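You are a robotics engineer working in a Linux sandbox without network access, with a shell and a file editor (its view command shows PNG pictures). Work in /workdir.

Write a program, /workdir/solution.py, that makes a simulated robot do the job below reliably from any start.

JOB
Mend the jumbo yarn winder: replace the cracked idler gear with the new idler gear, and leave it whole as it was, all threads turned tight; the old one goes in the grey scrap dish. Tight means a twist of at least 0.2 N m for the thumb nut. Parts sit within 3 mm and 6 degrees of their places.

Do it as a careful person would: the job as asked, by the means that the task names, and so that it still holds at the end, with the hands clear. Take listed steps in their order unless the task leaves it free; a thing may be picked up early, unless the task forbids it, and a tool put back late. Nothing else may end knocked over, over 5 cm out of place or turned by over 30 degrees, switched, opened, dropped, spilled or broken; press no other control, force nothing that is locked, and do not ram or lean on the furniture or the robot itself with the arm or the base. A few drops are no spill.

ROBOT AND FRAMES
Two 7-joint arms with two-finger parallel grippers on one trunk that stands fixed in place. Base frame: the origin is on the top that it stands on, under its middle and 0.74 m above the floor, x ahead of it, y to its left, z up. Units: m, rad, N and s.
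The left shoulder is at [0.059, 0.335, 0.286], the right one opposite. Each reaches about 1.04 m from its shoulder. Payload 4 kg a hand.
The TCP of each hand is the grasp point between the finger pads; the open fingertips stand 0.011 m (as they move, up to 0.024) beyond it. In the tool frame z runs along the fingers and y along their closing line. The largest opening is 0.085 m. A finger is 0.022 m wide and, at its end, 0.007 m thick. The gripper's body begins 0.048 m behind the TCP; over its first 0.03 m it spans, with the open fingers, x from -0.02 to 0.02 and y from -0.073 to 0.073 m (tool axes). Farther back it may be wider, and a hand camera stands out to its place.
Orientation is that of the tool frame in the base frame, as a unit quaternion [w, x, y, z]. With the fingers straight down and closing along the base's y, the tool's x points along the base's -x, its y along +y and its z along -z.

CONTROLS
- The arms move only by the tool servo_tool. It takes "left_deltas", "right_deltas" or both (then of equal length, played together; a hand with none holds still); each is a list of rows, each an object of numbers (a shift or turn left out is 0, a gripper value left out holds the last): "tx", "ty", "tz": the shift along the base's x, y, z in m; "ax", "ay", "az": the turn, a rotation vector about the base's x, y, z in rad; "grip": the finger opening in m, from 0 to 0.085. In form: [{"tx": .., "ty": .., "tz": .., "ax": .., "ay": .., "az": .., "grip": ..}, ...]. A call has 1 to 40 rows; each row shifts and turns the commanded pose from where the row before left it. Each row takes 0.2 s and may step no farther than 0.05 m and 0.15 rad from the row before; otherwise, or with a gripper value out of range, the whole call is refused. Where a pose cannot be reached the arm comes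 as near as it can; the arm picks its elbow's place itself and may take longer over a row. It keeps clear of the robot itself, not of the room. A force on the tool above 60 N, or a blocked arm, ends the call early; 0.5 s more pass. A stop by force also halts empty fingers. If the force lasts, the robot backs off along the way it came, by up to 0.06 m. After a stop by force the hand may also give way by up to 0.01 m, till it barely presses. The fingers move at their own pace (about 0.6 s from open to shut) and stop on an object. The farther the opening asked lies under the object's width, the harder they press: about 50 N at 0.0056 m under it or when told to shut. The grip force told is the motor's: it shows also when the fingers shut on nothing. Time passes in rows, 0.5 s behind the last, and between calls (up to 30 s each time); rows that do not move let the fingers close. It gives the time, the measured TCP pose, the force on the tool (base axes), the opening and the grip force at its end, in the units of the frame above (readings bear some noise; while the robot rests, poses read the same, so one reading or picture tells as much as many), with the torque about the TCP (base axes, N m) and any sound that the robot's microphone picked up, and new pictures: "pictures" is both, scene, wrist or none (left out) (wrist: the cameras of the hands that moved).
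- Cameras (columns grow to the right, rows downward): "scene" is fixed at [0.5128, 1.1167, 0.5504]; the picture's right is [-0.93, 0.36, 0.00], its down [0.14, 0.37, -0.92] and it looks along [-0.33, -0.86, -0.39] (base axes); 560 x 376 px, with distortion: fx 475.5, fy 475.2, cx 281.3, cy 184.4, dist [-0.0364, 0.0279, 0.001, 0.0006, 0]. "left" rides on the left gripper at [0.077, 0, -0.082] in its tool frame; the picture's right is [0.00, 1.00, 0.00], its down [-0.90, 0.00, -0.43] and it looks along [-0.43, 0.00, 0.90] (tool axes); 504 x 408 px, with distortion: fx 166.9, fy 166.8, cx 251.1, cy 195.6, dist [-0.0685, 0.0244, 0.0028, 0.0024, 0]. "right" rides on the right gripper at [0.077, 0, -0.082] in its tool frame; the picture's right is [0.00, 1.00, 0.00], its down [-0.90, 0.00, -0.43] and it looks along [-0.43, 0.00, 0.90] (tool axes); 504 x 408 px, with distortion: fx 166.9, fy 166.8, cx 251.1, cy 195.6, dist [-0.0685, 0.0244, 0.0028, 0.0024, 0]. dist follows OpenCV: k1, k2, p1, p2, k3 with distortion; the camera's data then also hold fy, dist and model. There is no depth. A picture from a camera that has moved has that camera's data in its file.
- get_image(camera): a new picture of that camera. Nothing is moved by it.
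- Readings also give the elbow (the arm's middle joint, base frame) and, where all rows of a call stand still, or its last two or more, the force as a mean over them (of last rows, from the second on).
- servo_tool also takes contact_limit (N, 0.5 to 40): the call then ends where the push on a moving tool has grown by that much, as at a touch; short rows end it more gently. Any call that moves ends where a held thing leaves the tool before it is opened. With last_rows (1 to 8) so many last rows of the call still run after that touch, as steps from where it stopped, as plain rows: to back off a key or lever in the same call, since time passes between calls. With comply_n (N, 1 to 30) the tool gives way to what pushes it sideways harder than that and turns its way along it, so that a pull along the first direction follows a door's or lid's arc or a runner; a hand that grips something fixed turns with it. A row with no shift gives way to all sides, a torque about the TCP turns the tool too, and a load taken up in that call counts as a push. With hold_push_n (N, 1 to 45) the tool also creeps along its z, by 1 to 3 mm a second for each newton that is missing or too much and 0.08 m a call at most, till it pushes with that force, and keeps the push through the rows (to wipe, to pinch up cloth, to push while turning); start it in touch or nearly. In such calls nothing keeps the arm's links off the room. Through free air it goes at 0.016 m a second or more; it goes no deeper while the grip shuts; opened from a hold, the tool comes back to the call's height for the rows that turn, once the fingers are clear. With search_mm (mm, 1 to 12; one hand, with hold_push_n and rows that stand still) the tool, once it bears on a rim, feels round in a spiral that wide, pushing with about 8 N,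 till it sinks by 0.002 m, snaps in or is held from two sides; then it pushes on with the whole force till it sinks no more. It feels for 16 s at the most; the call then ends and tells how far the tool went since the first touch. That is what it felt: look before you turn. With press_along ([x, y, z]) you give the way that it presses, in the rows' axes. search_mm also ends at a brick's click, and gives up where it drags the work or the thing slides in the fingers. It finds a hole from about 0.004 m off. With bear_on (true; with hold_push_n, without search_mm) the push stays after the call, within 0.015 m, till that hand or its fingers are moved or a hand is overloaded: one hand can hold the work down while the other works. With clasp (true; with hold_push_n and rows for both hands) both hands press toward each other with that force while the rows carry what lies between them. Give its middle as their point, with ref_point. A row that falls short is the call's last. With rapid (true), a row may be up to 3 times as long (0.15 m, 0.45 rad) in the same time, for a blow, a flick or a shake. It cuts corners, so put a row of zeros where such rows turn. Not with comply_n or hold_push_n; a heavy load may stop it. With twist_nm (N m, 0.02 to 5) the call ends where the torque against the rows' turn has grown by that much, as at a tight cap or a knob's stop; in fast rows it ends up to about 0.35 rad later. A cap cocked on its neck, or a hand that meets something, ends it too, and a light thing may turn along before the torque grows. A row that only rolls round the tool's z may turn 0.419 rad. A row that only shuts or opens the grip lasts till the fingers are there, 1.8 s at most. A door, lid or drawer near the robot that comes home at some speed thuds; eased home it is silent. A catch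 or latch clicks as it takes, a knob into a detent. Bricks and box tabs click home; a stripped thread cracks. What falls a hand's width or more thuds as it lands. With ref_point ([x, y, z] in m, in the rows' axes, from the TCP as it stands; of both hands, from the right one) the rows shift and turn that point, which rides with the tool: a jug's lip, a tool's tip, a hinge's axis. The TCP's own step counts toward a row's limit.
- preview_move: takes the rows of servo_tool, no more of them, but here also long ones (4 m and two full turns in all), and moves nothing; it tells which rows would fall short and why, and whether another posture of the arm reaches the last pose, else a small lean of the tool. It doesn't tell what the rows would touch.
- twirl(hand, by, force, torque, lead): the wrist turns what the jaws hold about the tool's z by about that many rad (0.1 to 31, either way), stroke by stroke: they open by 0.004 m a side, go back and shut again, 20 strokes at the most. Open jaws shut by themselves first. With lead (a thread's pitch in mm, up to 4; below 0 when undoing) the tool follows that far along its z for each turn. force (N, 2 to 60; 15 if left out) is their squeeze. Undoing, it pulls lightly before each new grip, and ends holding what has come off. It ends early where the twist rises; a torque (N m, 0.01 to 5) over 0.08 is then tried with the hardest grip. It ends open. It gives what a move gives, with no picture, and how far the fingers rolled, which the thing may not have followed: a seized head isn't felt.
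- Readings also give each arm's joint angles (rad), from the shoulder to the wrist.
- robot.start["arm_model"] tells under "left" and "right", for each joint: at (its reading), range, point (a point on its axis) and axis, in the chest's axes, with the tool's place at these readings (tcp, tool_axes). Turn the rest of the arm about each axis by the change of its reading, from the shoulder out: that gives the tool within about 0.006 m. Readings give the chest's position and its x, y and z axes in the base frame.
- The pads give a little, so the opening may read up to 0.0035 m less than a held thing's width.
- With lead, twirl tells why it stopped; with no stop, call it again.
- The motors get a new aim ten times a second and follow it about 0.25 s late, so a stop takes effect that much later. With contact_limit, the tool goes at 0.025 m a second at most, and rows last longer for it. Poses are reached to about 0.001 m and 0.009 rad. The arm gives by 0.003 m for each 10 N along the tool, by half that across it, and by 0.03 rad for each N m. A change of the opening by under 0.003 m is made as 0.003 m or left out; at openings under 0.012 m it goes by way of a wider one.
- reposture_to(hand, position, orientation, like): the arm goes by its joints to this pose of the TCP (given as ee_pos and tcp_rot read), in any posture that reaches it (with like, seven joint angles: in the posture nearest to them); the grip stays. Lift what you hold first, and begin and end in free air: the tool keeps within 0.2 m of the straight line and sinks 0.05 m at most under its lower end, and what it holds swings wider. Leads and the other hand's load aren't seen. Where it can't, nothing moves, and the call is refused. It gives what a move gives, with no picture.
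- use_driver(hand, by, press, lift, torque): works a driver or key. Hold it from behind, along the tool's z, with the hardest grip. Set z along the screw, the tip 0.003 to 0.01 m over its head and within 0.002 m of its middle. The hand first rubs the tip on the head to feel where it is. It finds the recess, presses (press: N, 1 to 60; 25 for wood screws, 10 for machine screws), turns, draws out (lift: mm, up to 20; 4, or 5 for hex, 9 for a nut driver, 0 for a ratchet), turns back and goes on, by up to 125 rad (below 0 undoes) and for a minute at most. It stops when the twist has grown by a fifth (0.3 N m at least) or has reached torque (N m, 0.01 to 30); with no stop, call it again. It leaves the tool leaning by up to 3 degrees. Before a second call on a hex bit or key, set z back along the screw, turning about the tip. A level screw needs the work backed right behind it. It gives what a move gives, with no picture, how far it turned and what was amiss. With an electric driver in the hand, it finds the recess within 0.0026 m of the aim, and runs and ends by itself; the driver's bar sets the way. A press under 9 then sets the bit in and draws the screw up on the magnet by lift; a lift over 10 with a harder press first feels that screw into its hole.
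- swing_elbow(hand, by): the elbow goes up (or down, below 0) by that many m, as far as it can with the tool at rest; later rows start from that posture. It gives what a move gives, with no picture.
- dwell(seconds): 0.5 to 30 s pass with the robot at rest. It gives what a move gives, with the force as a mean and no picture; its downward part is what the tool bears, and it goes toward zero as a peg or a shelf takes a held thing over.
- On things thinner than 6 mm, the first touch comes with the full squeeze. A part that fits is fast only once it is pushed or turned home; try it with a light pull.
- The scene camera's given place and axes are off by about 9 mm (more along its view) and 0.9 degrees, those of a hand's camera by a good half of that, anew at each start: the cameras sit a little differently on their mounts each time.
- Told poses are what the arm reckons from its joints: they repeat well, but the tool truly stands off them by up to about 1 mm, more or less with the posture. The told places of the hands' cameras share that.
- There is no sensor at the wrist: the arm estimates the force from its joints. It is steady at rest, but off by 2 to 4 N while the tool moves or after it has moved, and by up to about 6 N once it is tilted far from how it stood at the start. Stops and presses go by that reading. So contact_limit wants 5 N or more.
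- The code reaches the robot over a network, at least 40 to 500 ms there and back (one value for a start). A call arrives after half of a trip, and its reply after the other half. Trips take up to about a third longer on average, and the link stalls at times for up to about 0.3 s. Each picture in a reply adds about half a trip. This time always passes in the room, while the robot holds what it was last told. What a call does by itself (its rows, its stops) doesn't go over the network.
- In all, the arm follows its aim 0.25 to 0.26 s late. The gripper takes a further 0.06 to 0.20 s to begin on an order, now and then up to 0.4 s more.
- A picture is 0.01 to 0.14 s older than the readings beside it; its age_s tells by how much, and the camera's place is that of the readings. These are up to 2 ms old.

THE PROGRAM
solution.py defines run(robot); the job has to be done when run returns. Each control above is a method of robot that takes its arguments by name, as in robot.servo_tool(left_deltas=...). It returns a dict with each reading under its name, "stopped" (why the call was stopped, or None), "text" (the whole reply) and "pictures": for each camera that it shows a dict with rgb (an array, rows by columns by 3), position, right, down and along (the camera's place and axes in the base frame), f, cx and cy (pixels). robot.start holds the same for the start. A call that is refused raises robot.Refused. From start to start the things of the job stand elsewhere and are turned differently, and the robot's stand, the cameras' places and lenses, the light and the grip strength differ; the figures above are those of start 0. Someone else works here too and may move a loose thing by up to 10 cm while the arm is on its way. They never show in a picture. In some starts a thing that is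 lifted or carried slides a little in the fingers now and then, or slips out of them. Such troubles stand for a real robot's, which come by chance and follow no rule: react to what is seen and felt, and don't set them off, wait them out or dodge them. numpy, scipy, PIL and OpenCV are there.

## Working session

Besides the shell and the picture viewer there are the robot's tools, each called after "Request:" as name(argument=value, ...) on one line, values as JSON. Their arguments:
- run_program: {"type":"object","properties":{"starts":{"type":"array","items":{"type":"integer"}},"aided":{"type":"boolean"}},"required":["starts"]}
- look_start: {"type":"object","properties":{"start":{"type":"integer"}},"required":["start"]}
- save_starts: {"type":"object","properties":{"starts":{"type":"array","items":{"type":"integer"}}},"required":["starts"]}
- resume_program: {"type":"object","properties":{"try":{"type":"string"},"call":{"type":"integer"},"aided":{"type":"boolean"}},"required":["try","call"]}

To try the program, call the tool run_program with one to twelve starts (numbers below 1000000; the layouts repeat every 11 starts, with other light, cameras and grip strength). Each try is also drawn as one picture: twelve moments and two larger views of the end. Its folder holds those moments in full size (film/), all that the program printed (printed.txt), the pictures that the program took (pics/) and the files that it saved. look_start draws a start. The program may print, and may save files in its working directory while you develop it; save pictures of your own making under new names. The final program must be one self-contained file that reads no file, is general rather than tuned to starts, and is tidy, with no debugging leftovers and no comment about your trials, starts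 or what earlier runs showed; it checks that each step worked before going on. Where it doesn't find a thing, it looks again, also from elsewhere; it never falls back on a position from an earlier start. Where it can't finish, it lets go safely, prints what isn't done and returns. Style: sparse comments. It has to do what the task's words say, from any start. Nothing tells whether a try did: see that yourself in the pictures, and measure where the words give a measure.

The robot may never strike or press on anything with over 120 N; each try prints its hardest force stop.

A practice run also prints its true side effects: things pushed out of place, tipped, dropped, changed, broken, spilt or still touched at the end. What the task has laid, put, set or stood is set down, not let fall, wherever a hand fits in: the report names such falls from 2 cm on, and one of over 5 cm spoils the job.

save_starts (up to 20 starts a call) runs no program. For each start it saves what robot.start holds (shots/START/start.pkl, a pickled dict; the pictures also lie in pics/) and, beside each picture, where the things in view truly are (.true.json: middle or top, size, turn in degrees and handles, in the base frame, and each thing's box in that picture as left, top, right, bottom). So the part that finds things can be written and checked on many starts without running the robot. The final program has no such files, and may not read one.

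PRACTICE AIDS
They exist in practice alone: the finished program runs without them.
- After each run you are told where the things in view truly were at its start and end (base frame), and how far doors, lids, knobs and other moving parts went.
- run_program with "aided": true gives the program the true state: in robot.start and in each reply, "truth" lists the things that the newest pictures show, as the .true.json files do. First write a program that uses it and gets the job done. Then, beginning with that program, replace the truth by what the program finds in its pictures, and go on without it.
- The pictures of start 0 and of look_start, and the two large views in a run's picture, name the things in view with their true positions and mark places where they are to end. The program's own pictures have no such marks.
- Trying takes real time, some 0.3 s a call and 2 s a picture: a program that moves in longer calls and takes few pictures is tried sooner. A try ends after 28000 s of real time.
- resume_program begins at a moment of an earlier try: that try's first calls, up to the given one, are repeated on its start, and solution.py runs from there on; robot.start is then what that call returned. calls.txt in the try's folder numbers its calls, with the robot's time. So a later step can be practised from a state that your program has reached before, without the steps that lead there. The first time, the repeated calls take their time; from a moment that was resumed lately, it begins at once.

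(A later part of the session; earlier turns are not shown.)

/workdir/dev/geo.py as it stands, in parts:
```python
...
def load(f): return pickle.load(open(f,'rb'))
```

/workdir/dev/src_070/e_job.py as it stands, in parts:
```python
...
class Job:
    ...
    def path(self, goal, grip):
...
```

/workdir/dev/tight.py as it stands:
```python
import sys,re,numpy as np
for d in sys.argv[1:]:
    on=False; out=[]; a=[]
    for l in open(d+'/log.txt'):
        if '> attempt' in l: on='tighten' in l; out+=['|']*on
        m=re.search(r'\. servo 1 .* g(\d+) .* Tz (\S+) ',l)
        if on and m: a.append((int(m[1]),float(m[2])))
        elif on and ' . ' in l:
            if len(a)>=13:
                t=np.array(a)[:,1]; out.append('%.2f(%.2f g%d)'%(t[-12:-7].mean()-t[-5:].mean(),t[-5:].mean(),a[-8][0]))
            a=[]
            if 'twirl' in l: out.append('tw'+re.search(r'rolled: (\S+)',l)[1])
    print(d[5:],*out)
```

Request:
run_program(starts=[700,701,702,703,704,705,706,707,708,709,710,716], aided=true)

```text
start 700: the program ran to its end; ended at 890 s after 407 calls; force stops 0; side effects: none; picture: runs/071_start700/film.png
truly, at the start (base frame, m): crank wheel middle [0.47, 0.1, 0.054], turned 90.0 degrees; spindle gear middle [0.47, 0.233, 0.05], turned 108.0 degrees; idler gear middle [0.493, -0.068, 0.014], turned 147.0 degrees; gear bridge middle [0.47, 0.211, 0.055], turned 90.0 degrees; winding head middle [0.47, 0.234, 0.125], turned 108.0 degrees; axle cap middle [0.47, 0.1, 0.051], turned 90.0 degrees; thumb nut middle [0.52, 0.187, 0.068], turned 90.0 degrees; thumb nut middle [0.42, 0.187, 0.068], turned 90.0 degrees; cracked idler gear middle [0.468, 0.187, 0.035], turned 90.0 degrees; grey scrap dish top [0.47, -0.19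, 0.003], turned 90.0 degrees; winder leaflet middle [0.187, 0.025, 0.133], turned 98.0 degrees; grey scrap dish middle [0.47, -0.19, 0.011], turned 90.0 degrees
truly, at the end (base frame, m): crank wheel middle [0.47, 0.1, 0.054], turned 90.0 degrees; idler gear middle [0.47, 0.187, 0.035], turned 91.0 degrees; gear bridge middle [0.47, 0.211, 0.055], turned 90.0 degrees; winding head middle [0.47, 0.234, 0.125], turned 107.0 degrees; axle cap middle [0.47, 0.1, 0.051], turned 90.0 degrees; thumb nut middle [0.52, 0.187, 0.068], turned 175.0 degrees; thumb nut middle [0.42, 0.187, 0.068], turned -166.0 degrees; cracked idler gear middle [0.469, -0.189, 0.018], turned 71.0 degrees; grey scrap dish top [0.47, -0.19, 0.003], turned 90.0 degrees; grey scrap dish middle [0.47, -0.19, 0.011], turned 90.0 degrees; winder leaflet middle [0.187, 0.025, 0.133], turned 98.0 degrees; folded orange t-shirt middle [0.454, -0.493, 0.052], turned 90.0 degrees; folded orange t-shirt middle [0.452, -0.5, 0.031], turned 91.0 degrees; folded orange t-shirt middle [0.464, -0.494, 0.01], turned 89.0 degrees
t 888.5 looks 58

start 701: the program ran to its end; ended at 1039 s after 440 calls; force stops 0; side effects: none; picture: runs/071_start701/film.png
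truly, at the start (base frame, m): crank wheel middle [0.22, 0.45, 0.054], turned 90.0 degrees; spindle gear middle [0.22, 0.583, 0.05], turned 108.0 degrees; idler gear middle [0.165, 0.276, 0.014], turned -75.0 degrees; gear bridge middle [0.22, 0.561, 0.055], turned 90.0 degrees; winding head middle [0.22, 0.584, 0.125], turned 108.0 degrees; axle cap middle [0.22, 0.45, 0.051], turned 90.0 degrees; thumb nut middle [0.27, 0.537, 0.068], turned 90.0 degrees; thumb nut middle [0.17, 0.537, 0.068], turned 90.0 degrees; cracked idler gear middle [0.218, 0.537, 0.035], turned 90.0 degrees; grey scrap dish top [0.22, 0.16, 0.003], turned 90.0 degrees; folded orange t-shirt middle [0.204, -0.143, 0.052], turned 90.0 degrees; grey scrap dish middle [0.22, 0.16, 0.011], turned 90.0 degrees; folded orange t-shirt middle [0.202, -0.15, 0.031], turned 91.0 degrees; folded orange t-shirt middle [0.214, -0.144, 0.01], turned 89.0 degrees; winder leaflet middle [-0.137, 0.525, 0.133], turned 79.0 degrees
truly, at the end (base frame, m): crank wheel middle [0.22, 0.45, 0.054], turned 90.0 degrees; spindle gear middle [0.22, 0.584, 0.05], turned 109.0 degrees; idler gear middle [0.219, 0.537, 0.035], turned -159.0 degrees; gear bridge middle [0.219, 0.561, 0.055], turned 90.0 degrees; winding head middle [0.219, 0.584, 0.125], turned 109.0 degrees; axle cap middle [0.22, 0.45, 0.051], turned 90.0 degrees; thumb nut middle [0.27, 0.537, 0.068], turned -146.0 degrees; cracked idler gear middle [0.219, 0.161, 0.018], turned 76.0 degrees; grey scrap dish top [0.22, 0.16, 0.003], turned 90.0 degrees; grey scrap dish middle [0.22, 0.16, 0.011], turned 90.0 degrees; folded orange t-shirt middle [0.204, -0.143, 0.052], turned 90.0 degrees; folded orange t-shirt middle [0.202, -0.15, 0.031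], turned 91.0 degrees; folded orange t-shirt middle [0.214, -0.144, 0.01], turned 89.0 degrees
t 1036.6 looks 63

start 702: the program ran to its end; ended at 931 s after 434 calls; force stops 0; side effects: none; picture: runs/071_start702/film.png
truly, at the start (base frame, m): crank wheel middle [0.22, 0.45, 0.054], turned 90.0 degrees; spindle gear middle [0.22, 0.583, 0.05], turned 108.0 degrees; idler gear middle [0.291, 0.29, 0.014], turned -136.0 degrees; gear bridge middle [0.22, 0.561, 0.055], turned 90.0 degrees; winding head middle [0.22, 0.584, 0.125], turned 108.0 degrees; axle cap middle [0.22, 0.45, 0.051], turned 90.0 degrees; thumb nut middle [0.27, 0.537, 0.068], turned 90.0 degrees; thumb nut middle [0.17, 0.537, 0.068], turned 90.0 degrees; cracked idler gear middle [0.218, 0.537, 0.035], turned 90.0 degrees; grey scrap dish top [0.22, 0.16, 0.003], turned 90.0 degrees
truly, at the end (base frame, m): crank wheel middle [0.22, 0.45, 0.054], turned 90.0 degrees; spindle gear middle [0.22, 0.583, 0.05], turned 107.0 degrees; idler gear middle [0.22, 0.537, 0.035], turned 145.0 degrees; gear bridge middle [0.22, 0.561, 0.055], turned 90.0 degrees; winding head middle [0.22, 0.584, 0.125], turned 107.0 degrees; thumb nut middle [0.27, 0.537, 0.068], turned -147.0 degrees; thumb nut middle [0.17, 0.537, 0.068], turned -130.0 degrees; cracked idler gear middle [0.22, 0.162, 0.018], turned 76.0 degrees; grey scrap dish top [0.22, 0.16, 0.003], turned 90.0 degrees; grey scrap dish middle [0.22, 0.16, 0.011], turned 90.0 degrees; folded orange t-shirt middle [0.204, -0.143, 0.052], turned 90.0 degrees; folded orange t-shirt middle [0.202, -0.15, 0.031], turned 91.0 degrees; folded orange t-shirt middle [0.214, -0.144, 0.01], turned 89.0 degrees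; winder leaflet middle [-0.155, 0.395, 0.133], turned 97.0 degrees
t 928.8 looks 58

start 703: the program ran to its end; ended at 814 s after 411 calls; force stops 0; side effects: none; picture: runs/071_start703/film.png
truly, at the start (base frame, m): crank wheel middle [0.47, 0.1, 0.054], turned 90.0 degrees; spindle gear middle [0.47, 0.233, 0.05], turned 108.0 degrees; idler gear middle [0.363, -0.069, 0.014], turned -135.0 degrees; gear bridge middle [0.47, 0.211, 0.055], turned 90.0 degrees; winding head middle [0.47, 0.234, 0.125], turned 108.0 degrees; axle cap middle [0.47, 0.1, 0.051], turned 90.0 degrees; thumb nut middle [0.52, 0.187, 0.068], turned 90.0 degrees; thumb nut middle [0.42, 0.187, 0.068], turned 90.0 degrees; cracked idler gear middle [0.468, 0.187, 0.035], turned 90.0 degrees; grey scrap dish top [0.47, -0.19, 0.003], turned 90.0 degrees; winder leaflet middle [0.177, -0.051, 0.133], turned 85.0 degrees; grey scrap dish middle [0.47, -0.19, 0.011], turned 90.0 degrees
truly, at the end (base frame, m): crank wheel middle [0.47, 0.1, 0.054], turned 90.0 degrees; idler gear middle [0.47, 0.186, 0.035], turned -159.0 degrees; gear bridge middle [0.47, 0.211, 0.055], turned 90.0 degrees; winding head middle [0.47, 0.234, 0.125], turned 107.0 degrees; axle cap middle [0.47, 0.1, 0.051], turned 90.0 degrees; thumb nut middle [0.52, 0.187, 0.068], turned -146.0 degrees; thumb nut middle [0.42, 0.187, 0.068], turned 168.0 degrees; cracked idler gear middle [0.469, -0.19, 0.018], turned 71.0 degrees; grey scrap dish top [0.47, -0.19, 0.003], turned 90.0 degrees; grey scrap dish middle [0.47, -0.19, 0.011], turned 90.0 degrees; winder leaflet middle [0.177, -0.051, 0.133], turned 85.0 degrees; folded orange t-shirt middle [0.454, -0.493, 0.052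], turned 90.0 degrees; folded orange t-shirt middle [0.452, -0.5, 0.031], turned 91.0 degrees; folded orange t-shirt middle [0.464, -0.494, 0.01], turned 89.0 degrees
t 812.9 looks 58

start 704: the program ran to its end; ended at 1048 s after 441 calls; force stops 0; side effects: none; picture: runs/071_start704/film.png
truly, at the start (base frame, m): crank wheel middle [0.22, 0.45, 0.054], turned 90.0 degrees; idler gear middle [0.165, 0.298, 0.014], turned -140.0 degrees; gear bridge middle [0.22, 0.561, 0.055], turned 90.0 degrees; winding head middle [0.22, 0.584, 0.125], turned 108.0 degrees; axle cap middle [0.22, 0.45, 0.051], turned 90.0 degrees; thumb nut middle [0.27, 0.537, 0.068], turned 90.0 degrees; thumb nut middle [0.17, 0.537, 0.068], turned 90.0 degrees; cracked idler gear middle [0.218, 0.537, 0.035], turned 90.0 degrees; grey scrap dish top [0.22, 0.16, 0.003], turned 90.0 degrees
truly, at the end (base frame, m): crank wheel middle [0.22, 0.45, 0.054], turned 90.0 degrees; idler gear middle [0.22, 0.537, 0.035], turned 117.0 degrees; gear bridge middle [0.22, 0.561, 0.055], turned 90.0 degrees; winding head middle [0.22, 0.584, 0.125], turned 107.0 degrees; thumb nut middle [0.27, 0.537, 0.068], turned 177.0 degrees; cracked idler gear middle [0.219, 0.161, 0.018], turned 76.0 degrees; grey scrap dish top [0.22, 0.16, 0.003], turned 90.0 degrees; grey scrap dish middle [0.22, 0.16, 0.011], turned 90.0 degrees; folded orange t-shirt middle [0.204, -0.143, 0.052], turned 90.0 degrees; folded orange t-shirt middle [0.202, -0.15, 0.031], turned 91.0 degrees; folded orange t-shirt middle [0.214, -0.144, 0.01], turned 89.0 degrees; winder leaflet middle [-0.19, 0.371, 0.133], turned 86.0 degrees
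t 1045.5 looks 63

start 705: the program ran to its end; ended at 953 s after 410 calls; force stops 0; side effects: none; picture: runs/071_start705/film.png
truly, at the start (base frame, m): crank wheel middle [0.198, -0.368, 0.054], turned -45.0 degrees; spindle gear middle [0.292, -0.462, 0.05], turned -27.0 degrees; idler gear middle [0.43, -0.353, 0.014], turned 147.0 degrees; gear bridge middle [0.277, -0.446, 0.055], turned -45.0 degrees; winding head middle [0.293, -0.462, 0.125], turned -27.0 degrees; axle cap middle [0.198, -0.368, 0.051], turned -45.0 degrees; thumb nut middle [0.224, -0.464, 0.068], turned -45.0 degrees; thumb nut middle [0.295, -0.393, 0.068], turned -45.0 degrees; cracked idler gear middle [0.261, -0.428, 0.035], turned -45.0 degrees; grey scrap dish top [0.11, -0.169, 0.003], turned 128.0 degrees; winder leaflet middle [0.379, 0.018, 0.133], turned -38.0 degrees
truly, at the end (base frame, m): crank wheel middle [0.198, -0.368, 0.054], turned -45.0 degrees; spindle gear middle [0.293, -0.462, 0.05], turned -26.0 degrees; idler gear middle [0.259, -0.429, 0.035], turned 93.0 degrees; gear bridge middle [0.277, -0.446, 0.055], turned -45.0 degrees; winding head middle [0.293, -0.463, 0.125], turned -26.0 degrees; axle cap middle [0.198, -0.368, 0.051], turned -45.0 degrees; thumb nut middle [0.224, -0.464, 0.068], turned 90.0 degrees; thumb nut middle [0.295, -0.393, 0.068], turned -7.0 degrees; cracked idler gear middle [0.11, -0.163, 0.018], turned 55.0 degrees; grey scrap dish top [0.11, -0.169, 0.003], turned 128.0 degrees; grey scrap dish middle [0.11, -0.169, 0.011], turned 128.0 degrees; winder leaflet middle [0.379, 0.018, 0.133], turned -38.0 degrees; folded orange t-shirt middle [-0.21, 0.063, 0.052], turned -45.0 degrees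; folded orange t-shirt middle [-0.213, 0.069, 0.031], turned -44.0 degrees; folded orange t-shirt middle [-0.218, 0.056, 0.01], turned -46.0 degrees
t 950.6 looks 58

start 706: the program ran to its end; ended at 853 s after 417 calls; force stops 0; side effects: none; picture: runs/071_start706/film.png
truly, at the start (base frame, m): crank wheel middle [0.22, 0.45, 0.054], turned 90.0 degrees; spindle gear middle [0.22, 0.583, 0.05], turned 108.0 degrees; idler gear middle [0.332, 0.287, 0.014], turned -119.0 degrees; gear bridge middle [0.22, 0.561, 0.055], turned 90.0 degrees; winding head middle [0.22, 0.584, 0.125], turned 108.0 degrees; axle cap middle [0.22, 0.45, 0.051], turned 90.0 degrees; thumb nut middle [0.27, 0.537, 0.068], turned 90.0 degrees; thumb nut middle [0.17, 0.537, 0.068], turned 90.0 degrees; cracked idler gear middle [0.218, 0.537, 0.035], turned 90.0 degrees; grey scrap dish top [0.202, 0.264, 0.003], turned 173.0 degrees; folded orange t-shirt middle [0.204, -0.143, 0.052], turned 90.0 degrees; folded orange t-shirt middle [0.202, -0.15, 0.031], turned 91.0 degrees; folded orange t-shirt middle [0.214, -0.144, 0.01], turned 89.0 degrees
truly, at the end (base frame, m): crank wheel middle [0.22, 0.45, 0.054], turned 90.0 degrees; spindle gear middle [0.22, 0.583, 0.05], turned 107.0 degrees; idler gear middle [0.22, 0.536, 0.035], turned 173.0 degrees; gear bridge middle [0.22, 0.561, 0.055], turned 90.0 degrees; winding head middle [0.22, 0.584, 0.125], turned 107.0 degrees; axle cap middle [0.22, 0.45, 0.051], turned 90.0 degrees; thumb nut middle [0.27, 0.537, 0.068], turned 97.0 degrees; thumb nut middle [0.17, 0.537, 0.068], turned -153.0 degrees; cracked idler gear middle [0.203, 0.264, 0.018], turned 98.0 degrees; grey scrap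 dish top [0.202, 0.264, 0.003], turned 173.0 degrees; grey scrap dish middle [0.202, 0.264, 0.011], turned 173.0 degrees; winder leaflet middle [-0.139, 0.387, 0.133], turned 95.0 degrees; folded orange t-shirt middle [0.204, -0.143, 0.052], turned 90.0 degrees; folded orange t-shirt middle [0.202, -0.15, 0.031], turned 91.0 degrees
t 852.3 looks 58

start 707: the program ran to its end; ended at 884 s after 408 calls; force stops 0; side effects: none; picture: runs/071_start707/film.png
truly, at the start (base frame, m): crank wheel middle [0.47, 0.1, 0.054], turned 90.0 degrees; spindle gear middle [0.47, 0.233, 0.05], turned 108.0 degrees; idler gear middle [0.353, -0.029, 0.014], turned 66.0 degrees; gear bridge middle [0.47, 0.211, 0.055], turned 90.0 degrees; winding head middle [0.47, 0.234, 0.125], turned 108.0 degrees; axle cap middle [0.47, 0.1, 0.051], turned 90.0 degrees; thumb nut middle [0.52, 0.187, 0.068], turned 90.0 degrees; thumb nut middle [0.42, 0.187, 0.068], turned 90.0 degrees; cracked idler gear middle [0.468, 0.187, 0.035], turned 90.0 degrees; grey scrap dish top [0.47, -0.19, 0.003], turned 90.0 degrees; grey scrap dish middle [0.47, -0.19, 0.011], turned 90.0 degrees; winder leaflet middle [0.159, -0.019, 0.133], turned 90.0 degrees
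truly, at the end (base frame, m): crank wheel middle [0.47, 0.1, 0.054], turned 90.0 degrees; idler gear middle [0.47, 0.187, 0.035], turned 35.0 degrees; gear bridge middle [0.47, 0.211, 0.055], turned 90.0 degrees; winding head middle [0.47, 0.234, 0.125], turned 108.0 degrees; axle cap middle [0.47, 0.1, 0.051], turned 90.0 degrees; thumb nut middle [0.52, 0.187, 0.068], turned -137.0 degrees; thumb nut middle [0.42, 0.187, 0.068], turned 10.0 degrees; cracked idler gear middle [0.468, -0.188, 0.018], turned 72.0 degrees; grey scrap dish top [0.47, -0.19, 0.003], turned 90.0 degrees; grey scrap dish middle [0.47, -0.19, 0.011], turned 90.0 degrees; winder leaflet middle [0.159, -0.019, 0.133], turned 90.0 degrees; folded orange t-shirt middle [0.454, -0.493, 0.052], turned 90.0 degrees; folded orange t-shirt middle [0.452, -0.5, 0.031], turned 91.0 degrees; folded orange t-shirt middle [0.464, -0.494, 0.01], turned 89.0 degrees
t 881.8 looks 58

start 708: the program ran to its end; ended at 989 s after 419 calls; force stops 0; side effects: none; picture: runs/071_start708/film.png
truly, at the start (base frame, m): crank wheel middle [0.22, 0.45, 0.054], turned 90.0 degrees; idler gear middle [0.352, 0.373, 0.014], turned 50.0 degrees; gear bridge middle [0.22, 0.561, 0.055], turned 90.0 degrees; winding head middle [0.22, 0.584, 0.125], turned 108.0 degrees; axle cap middle [0.22, 0.45, 0.051], turned 90.0 degrees; thumb nut middle [0.27, 0.537, 0.068], turned 90.0 degrees; thumb nut middle [0.17, 0.537, 0.068], turned 90.0 degrees; cracked idler gear middle [0.218, 0.537, 0.035], turned 90.0 degrees; grey scrap dish top [0.274, 0.214, 0.003], turned -145.0 degrees; folded orange t-shirt middle [0.204, -0.143, 0.052], turned 90.0 degrees
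truly, at the end (base frame, m): crank wheel middle [0.22, 0.45, 0.054], turned 90.0 degrees; idler gear middle [0.22, 0.537, 0.035], turned -48.0 degrees; gear bridge middle [0.22, 0.561, 0.055], turned 90.0 degrees; winding head middle [0.219, 0.584, 0.125], turned 106.0 degrees; axle cap middle [0.22, 0.45, 0.051], turned 90.0 degrees; thumb nut middle [0.27, 0.537, 0.068], turned 70.0 degrees; thumb nut middle [0.17, 0.537, 0.068], turned -153.0 degrees; cracked idler gear middle [0.272, 0.215, 0.018], turned 94.0 degrees; grey scrap dish top [0.274, 0.214, 0.003], turned -145.0 degrees; grey scrap dish middle [0.274, 0.214, 0.011], turned -145.0 degrees
t 988.8 looks 58

start 709: the program ran to its end; ended at 1142 s after 532 calls; force stops 0; side effects: none; picture: runs/071_start709/film.png
truly, at the start (base frame, m): crank wheel middle [0.47, 0.1, 0.054], turned 90.0 degrees; spindle gear middle [0.47, 0.233, 0.05], turned 108.0 degrees; idler gear middle [0.422, -0.06, 0.014], turned 81.0 degrees; gear bridge middle [0.47, 0.211, 0.055], turned 90.0 degrees; winding head middle [0.47, 0.234, 0.125], turned 108.0 degrees; axle cap middle [0.47, 0.1, 0.051], turned 90.0 degrees; thumb nut middle [0.52, 0.187, 0.068], turned 90.0 degrees; thumb nut middle [0.42, 0.187, 0.068], turned 90.0 degrees; cracked idler gear middle [0.468, 0.187, 0.035], turned 90.0 degrees; grey scrap dish top [0.47, -0.19, 0.003], turned 90.0 degrees; winder leaflet middle [0.199, -0.017, 0.133], turned 102.0 degrees; grey scrap dish middle [0.47, -0.19, 0.011], turned 90.0 degrees
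truly, at the end (base frame, m): crank wheel middle [0.47, 0.1, 0.054], turned 90.0 degrees; spindle gear middle [0.47, 0.233, 0.05], turned 107.0 degrees; idler gear middle [0.47, 0.187, 0.035], turned 7.0 degrees; gear bridge middle [0.47, 0.211, 0.055], turned 90.0 degrees; winding head middle [0.47, 0.234, 0.125], turned 106.0 degrees; axle cap middle [0.47, 0.1, 0.051], turned 90.0 degrees; thumb nut middle [0.52, 0.187, 0.068], turned -88.0 degrees; thumb nut middle [0.42, 0.187, 0.068], turned -146.0 degrees; cracked idler gear middle [0.469, -0.188, 0.018], turned 71.0 degrees; grey scrap dish top [0.47, -0.19, 0.003], turned 90.0 degrees; grey scrap dish middle [0.47, -0.19, 0.011], turned 90.0 degrees; winder leaflet middle [0.199, -0.017, 0.133], turned 102.0 degrees; folded orange t-shirt middle [0.454, -0.493, 0.052], turned 90.0 degrees; folded orange t-shirt middle [0.452, -0.5, 0.031], turned 91.0 degrees; folded orange t-shirt middle [0.464, -0.494, 0.01], turned 89.0 degrees
t 1140.0 looks 91

start 710: the program ran to its end; ended at 929 s after 456 calls; force stops 0; side effects: none; picture: runs/071_start710/film.png
truly, at the start (base frame, m): crank wheel middle [0.22, 0.45, 0.054], turned 90.0 degrees; spindle gear middle [0.22, 0.583, 0.05], turned 108.0 degrees; idler gear middle [0.307, 0.287, 0.014], turned 43.0 degrees; gear bridge middle [0.22, 0.561, 0.055], turned 90.0 degrees; winding head middle [0.22, 0.584, 0.125], turned 108.0 degrees; axle cap middle [0.22, 0.45, 0.051], turned 90.0 degrees; thumb nut middle [0.27, 0.537, 0.068], turned 90.0 degrees; thumb nut middle [0.17, 0.537, 0.068], turned 90.0 degrees; cracked idler gear middle [0.218, 0.537, 0.035], turned 90.0 degrees; grey scrap dish top [0.172, 0.227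, 0.003], turned -93.0 degrees; folded orange t-shirt middle [0.204, -0.143, 0.052], turned 90.0 degrees; folded orange t-shirt middle [0.202, -0.15, 0.031], turned 91.0 degrees; folded orange t-shirt middle [0.214, -0.144, 0.01], turned 89.0 degrees; grey scrap dish middle [0.172, 0.227, 0.011], turned -93.0 degrees
truly, at the end (base frame, m): crank wheel middle [0.22, 0.45, 0.054], turned 90.0 degrees; spindle gear middle [0.22, 0.583, 0.05], turned 107.0 degrees; idler gear middle [0.22, 0.536, 0.035], turned -21.0 degrees; gear bridge middle [0.22, 0.561, 0.055], turned 90.0 degrees; winding head middle [0.22, 0.584, 0.125], turned 106.0 degrees; axle cap middle [0.22, 0.45, 0.051], turned 90.0 degrees; thumb nut middle [0.27, 0.537, 0.068], turned -141.0 degrees; cracked idler gear middle [0.175, 0.225, 0.018], turned 83.0 degrees; grey scrap dish top [0.172, 0.227, 0.003], turned -93.0 degrees; grey scrap dish middle [0.172, 0.227, 0.011], turned -93.0 degrees; winder leaflet middle [-0.159, 0.457, 0.133], turned 81.0 degrees; folded orange t-shirt middle [0.204, -0.143, 0.052], turned 90.0 degrees; folded orange t-shirt middle [0.202, -0.15, 0.031], turned 91.0 degrees; folded orange t-shirt middle [0.214, -0.144, 0.01], turned 89.0 degrees
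t 928.4 looks 69

start 716: the program ran to its end; ended at 925 s after 446 calls; force stops 0; side effects: none; picture: runs/071_start716/film.png
truly, at the start (base frame, m): crank wheel middle [0.198, -0.368, 0.054], turned -45.0 degrees; spindle gear middle [0.292, -0.462, 0.05], turned -27.0 degrees; idler gear middle [0.43, -0.353, 0.014], turned 147.0 degrees; gear bridge middle [0.277, -0.446, 0.055], turned -45.0 degrees; winding head middle [0.293, -0.462, 0.125], turned -27.0 degrees; axle cap middle [0.198, -0.368, 0.051], turned -45.0 degrees; thumb nut middle [0.224, -0.464, 0.068], turned -45.0 degrees; thumb nut middle [0.295, -0.393, 0.068], turned -45.0 degrees; cracked idler gear middle [0.261, -0.428, 0.035], turned -45.0 degrees; grey scrap dish top [0.11, -0.169, 0.003], turned 128.0 degrees; winder leaflet middle [0.379, 0.018, 0.133], turned -38.0 degrees
truly, at the end (base frame, m): crank wheel middle [0.198, -0.368, 0.054], turned -45.0 degrees; spindle gear middle [0.292, -0.462, 0.05], turned -25.0 degrees; idler gear middle [0.259, -0.428, 0.035], turned 121.0 degrees; gear bridge middle [0.277, -0.446, 0.055], turned -45.0 degrees; winding head middle [0.293, -0.462, 0.125], turned -25.0 degrees; axle cap middle [0.198, -0.368, 0.051], turned -45.0 degrees; thumb nut middle [0.224, -0.464, 0.068], turned 87.0 degrees; thumb nut middle [0.295, -0.393, 0.068], turned 88.0 degrees; cracked idler gear middle [0.109, -0.164, 0.018], turned 55.0 degrees; grey scrap dish top [0.11, -0.169, 0.003], turned 128.0 degrees; grey scrap dish middle [0.11, -0.169, 0.011], turned 128.0 degrees; winder leaflet middle [0.379, 0.018, 0.133], turned -38.0 degrees; folded orange t-shirt middle [-0.21, 0.063, 0.052], turned -45.0 degrees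; folded orange t-shirt middle [-0.213, 0.069, 0.031], turned -44.0 degrees; folded orange t-shirt middle [-0.218, 0.056, 0.01], turned -46.0 degrees
t 923.5 looks 68
```

```bash
cd /workdir; dev/py dev/rec2.py runs/071*; dev/py dev/tight.py runs/071* | tail -14; grep -l leant runs/071*/log.txt; grep -h "Stopped" runs/071*/printed.txt
```

```text
== 071_start700 
== 071_start701 c200!! fetch Anew()
== 071_start702 
== 071_start703 
== 071_start704 c202!! fetch Anew()
== 071_start705 
== 071_start706 
== 071_start707 
== 071_start708 
== 071_start709 slid | c203!! aim_at_seat Anew() | slid | 
  c256 SLIP (540.5 299.9 59.6 y116.9 t0.3) | c257!! gets_to Anew() | plan L40 P140 W27 >105 | c299!! park Anew() | slid | c338!! aim_at_seat Anew() | slid
== 071_start710 c201!! confirm Anew()
== 071_start716 
  c27 SLIP (375.5 -380.2 153.8 y-27.5 t0.3) | c28!! gets_to Anew() | plan L45 P55 W32 >0
071_start700 | 0.30(-0.02 g43) | 0.31(-0.02 g42)
071_start701 | 0.40(-0.09 g41) | 0.26(-0.06 g41)
071_start702 | 0.38(0.10 g46) | 0.19(-0.00 g46) 0.28(0.06 g46)
071_start703 | 0.39(-0.08 g51) | 0.22(-0.01 g51)
071_start704 | 0.32(-0.09 g42) | 0.25(-0.04 g41)
071_start705 | 0.30(0.10 g45) | 0.34(-0.03 g44)
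071_start706 | 0.27(0.06 g42) | 0.30(0.15 g42)
071_start707 | 0.28(0.15 g43) | 0.40(0.07 g43)
071_start708 | 0.32(0.24 g51) | 0.25(0.29 g50)
071_start709 | 0.38(0.02 g38) | 0.44(0.03 g39)
071_start710 | 0.30(-0.07 g44) | 0.23(-0.06 g44)
071_start716 | 0.34(0.02 g44) | 0.32(0.06 g44)
```

```bash
cd /workdir && cat > dev/_t.py <<'EOF'
import pickle,glob,os,numpy as np
out=[]
for r in sorted(glob.glob('/workdir/runs/0[4-7]*')):
    fs=sorted(glob.glob(r+'/v*.pkl'))
    if len(fs)<50: continue
    last={}; first={}
    for f in fs[:8]+fs[-14:]:
        for x in pickle.load(open(f,'rb'))['truth'] or []:
            if 'centre' in x: last[x['name']]=x; first.setdefault(x['name'],x)
    if 'winding head' not in last or 'spindle gear' not in last: continue
    h,s=last['winding head'],last['spindle gear']
    if abs(h['centre'][2]-.125)>.003: continue
    out.append((os.path.basename(r),h['yaw']-s['yaw'],h['yaw']-first['winding head']['yaw'],h['tilt'],last['crank wheel']['yaw']-first['crank wheel']['yaw']))
a=np.array([o[1:] for o in out]); print(len(a))
for k,n in enumerate(('head-spindle','head-start','tilt','crank')): print(n,dict(zip(*[x.tolist() for x in np.unique(a[:,k],return_counts=True)])))
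print([o for o in out if abs(o[2])>=3])
EOF
dev/py dev/_t.py
```

```text
91
head-spindle {-2.0: 1, -1.0: 26, 0.0: 60, 1.0: 3, 2.0: 1}
head-start {-6.0: 1, -5.0: 1, -4.0: 1, -3.0: 3, -2.0: 15, -1.0: 37, 0.0: 19, 1.0: 9, 2.0: 3, 3.0: 1, 22.0: 1}
tilt {0.0: 91}
crank {0.0: 90, 1.0: 1}
[('041_start212', -1.0, 22.0, 0, 0.0), ('042_start402', 2.0, 3.0, 0, 0.0), ('042_start404', -1.0, -6.0, 0, 0.0), ('042_start406', -1.0, -3.0, 0, 0.0), ('044_start427', -1.0, -3.0, 0, 0.0), ('063_start2017', -2.0, -5.0, 0, 0.0), ('063_start37', -1.0, -3.0, 0, 0.0), ('069_start602', -1.0, -4.0, 0, 0.0)]
```

```bash
cd /workdir && cat > dev/_t.py <<'EOF'
import pickle,glob,os,numpy as np
for r in ('042_start404','063_start2017','069_start602','063_start37','042_start402'):
    prev=None; s=''
    for f in sorted(glob.glob('/workdir/runs/'+r+'/v*.pkl')):
        d=pickle.load(open(f,'rb'))
        y=[x['yaw'] for x in d['truth'] or [] if x['name']=='spindle gear']
        b=[np.degrees(np.arctan2(t[1][1,0],t[1][0,0])) for t in d['things'] if t[0]=='spindle']
        cur=(y[0] if y else prev and prev[0], round(b[0]) if b else None)
        if cur!=prev: s+=' %s[%s]:%s/%s'%(f[-7:-4],(d['held'] or '')[:7],*cur); prev=cur
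    print(r,s)
EOF
dev/py dev/_t.py
```

```text
042_start404  000[]:108.0/None 004[]:108.0/108 014[thumb n]:108.0/104 031[]:108.0/108 047[]:108.0/107 063[]:108.0/106 066[winding]:107.0/106 067[winding]:105.0/106 069[winding]:109.0/106 078[]:109.0/107 082[winding]:108.0/107 084[winding]:105.0/107 087[winding]:104.0/107 088[winding]:105.0/107 089[winding]:104.0/107 093[]:104.0/103 096[]:103.0/103
063_start2017  000[]:108.0/None 004[]:108.0/108 006[]:108.0/107 014[thumb n]:108.0/106 031[]:108.0/108 049[gear br]:105.0/108 064[]:105.0/103
069_start602  000[]:108.0/None 004[]:108.0/108 014[thumb n]:108.0/105 021[gear br]:107.0/105 031[]:107.0/107 036[]:107.0/106 042[]:107.0/107 058[]:107.0/106 068[]:105.0/106
063_start37  000[]:None/None 004[]:None/108 006[]:None/107 009[winding]:107.0/107 016[thumb n]:107.0/106 023[gear br]:106.0/106
042_start402  000[]:108.0/None 004[]:108.0/108 006[]:108.0/107 014[thumb n]:108.0/106 031[]:108.0/108 052[]:108.0/107 067[]:109.0/107
```

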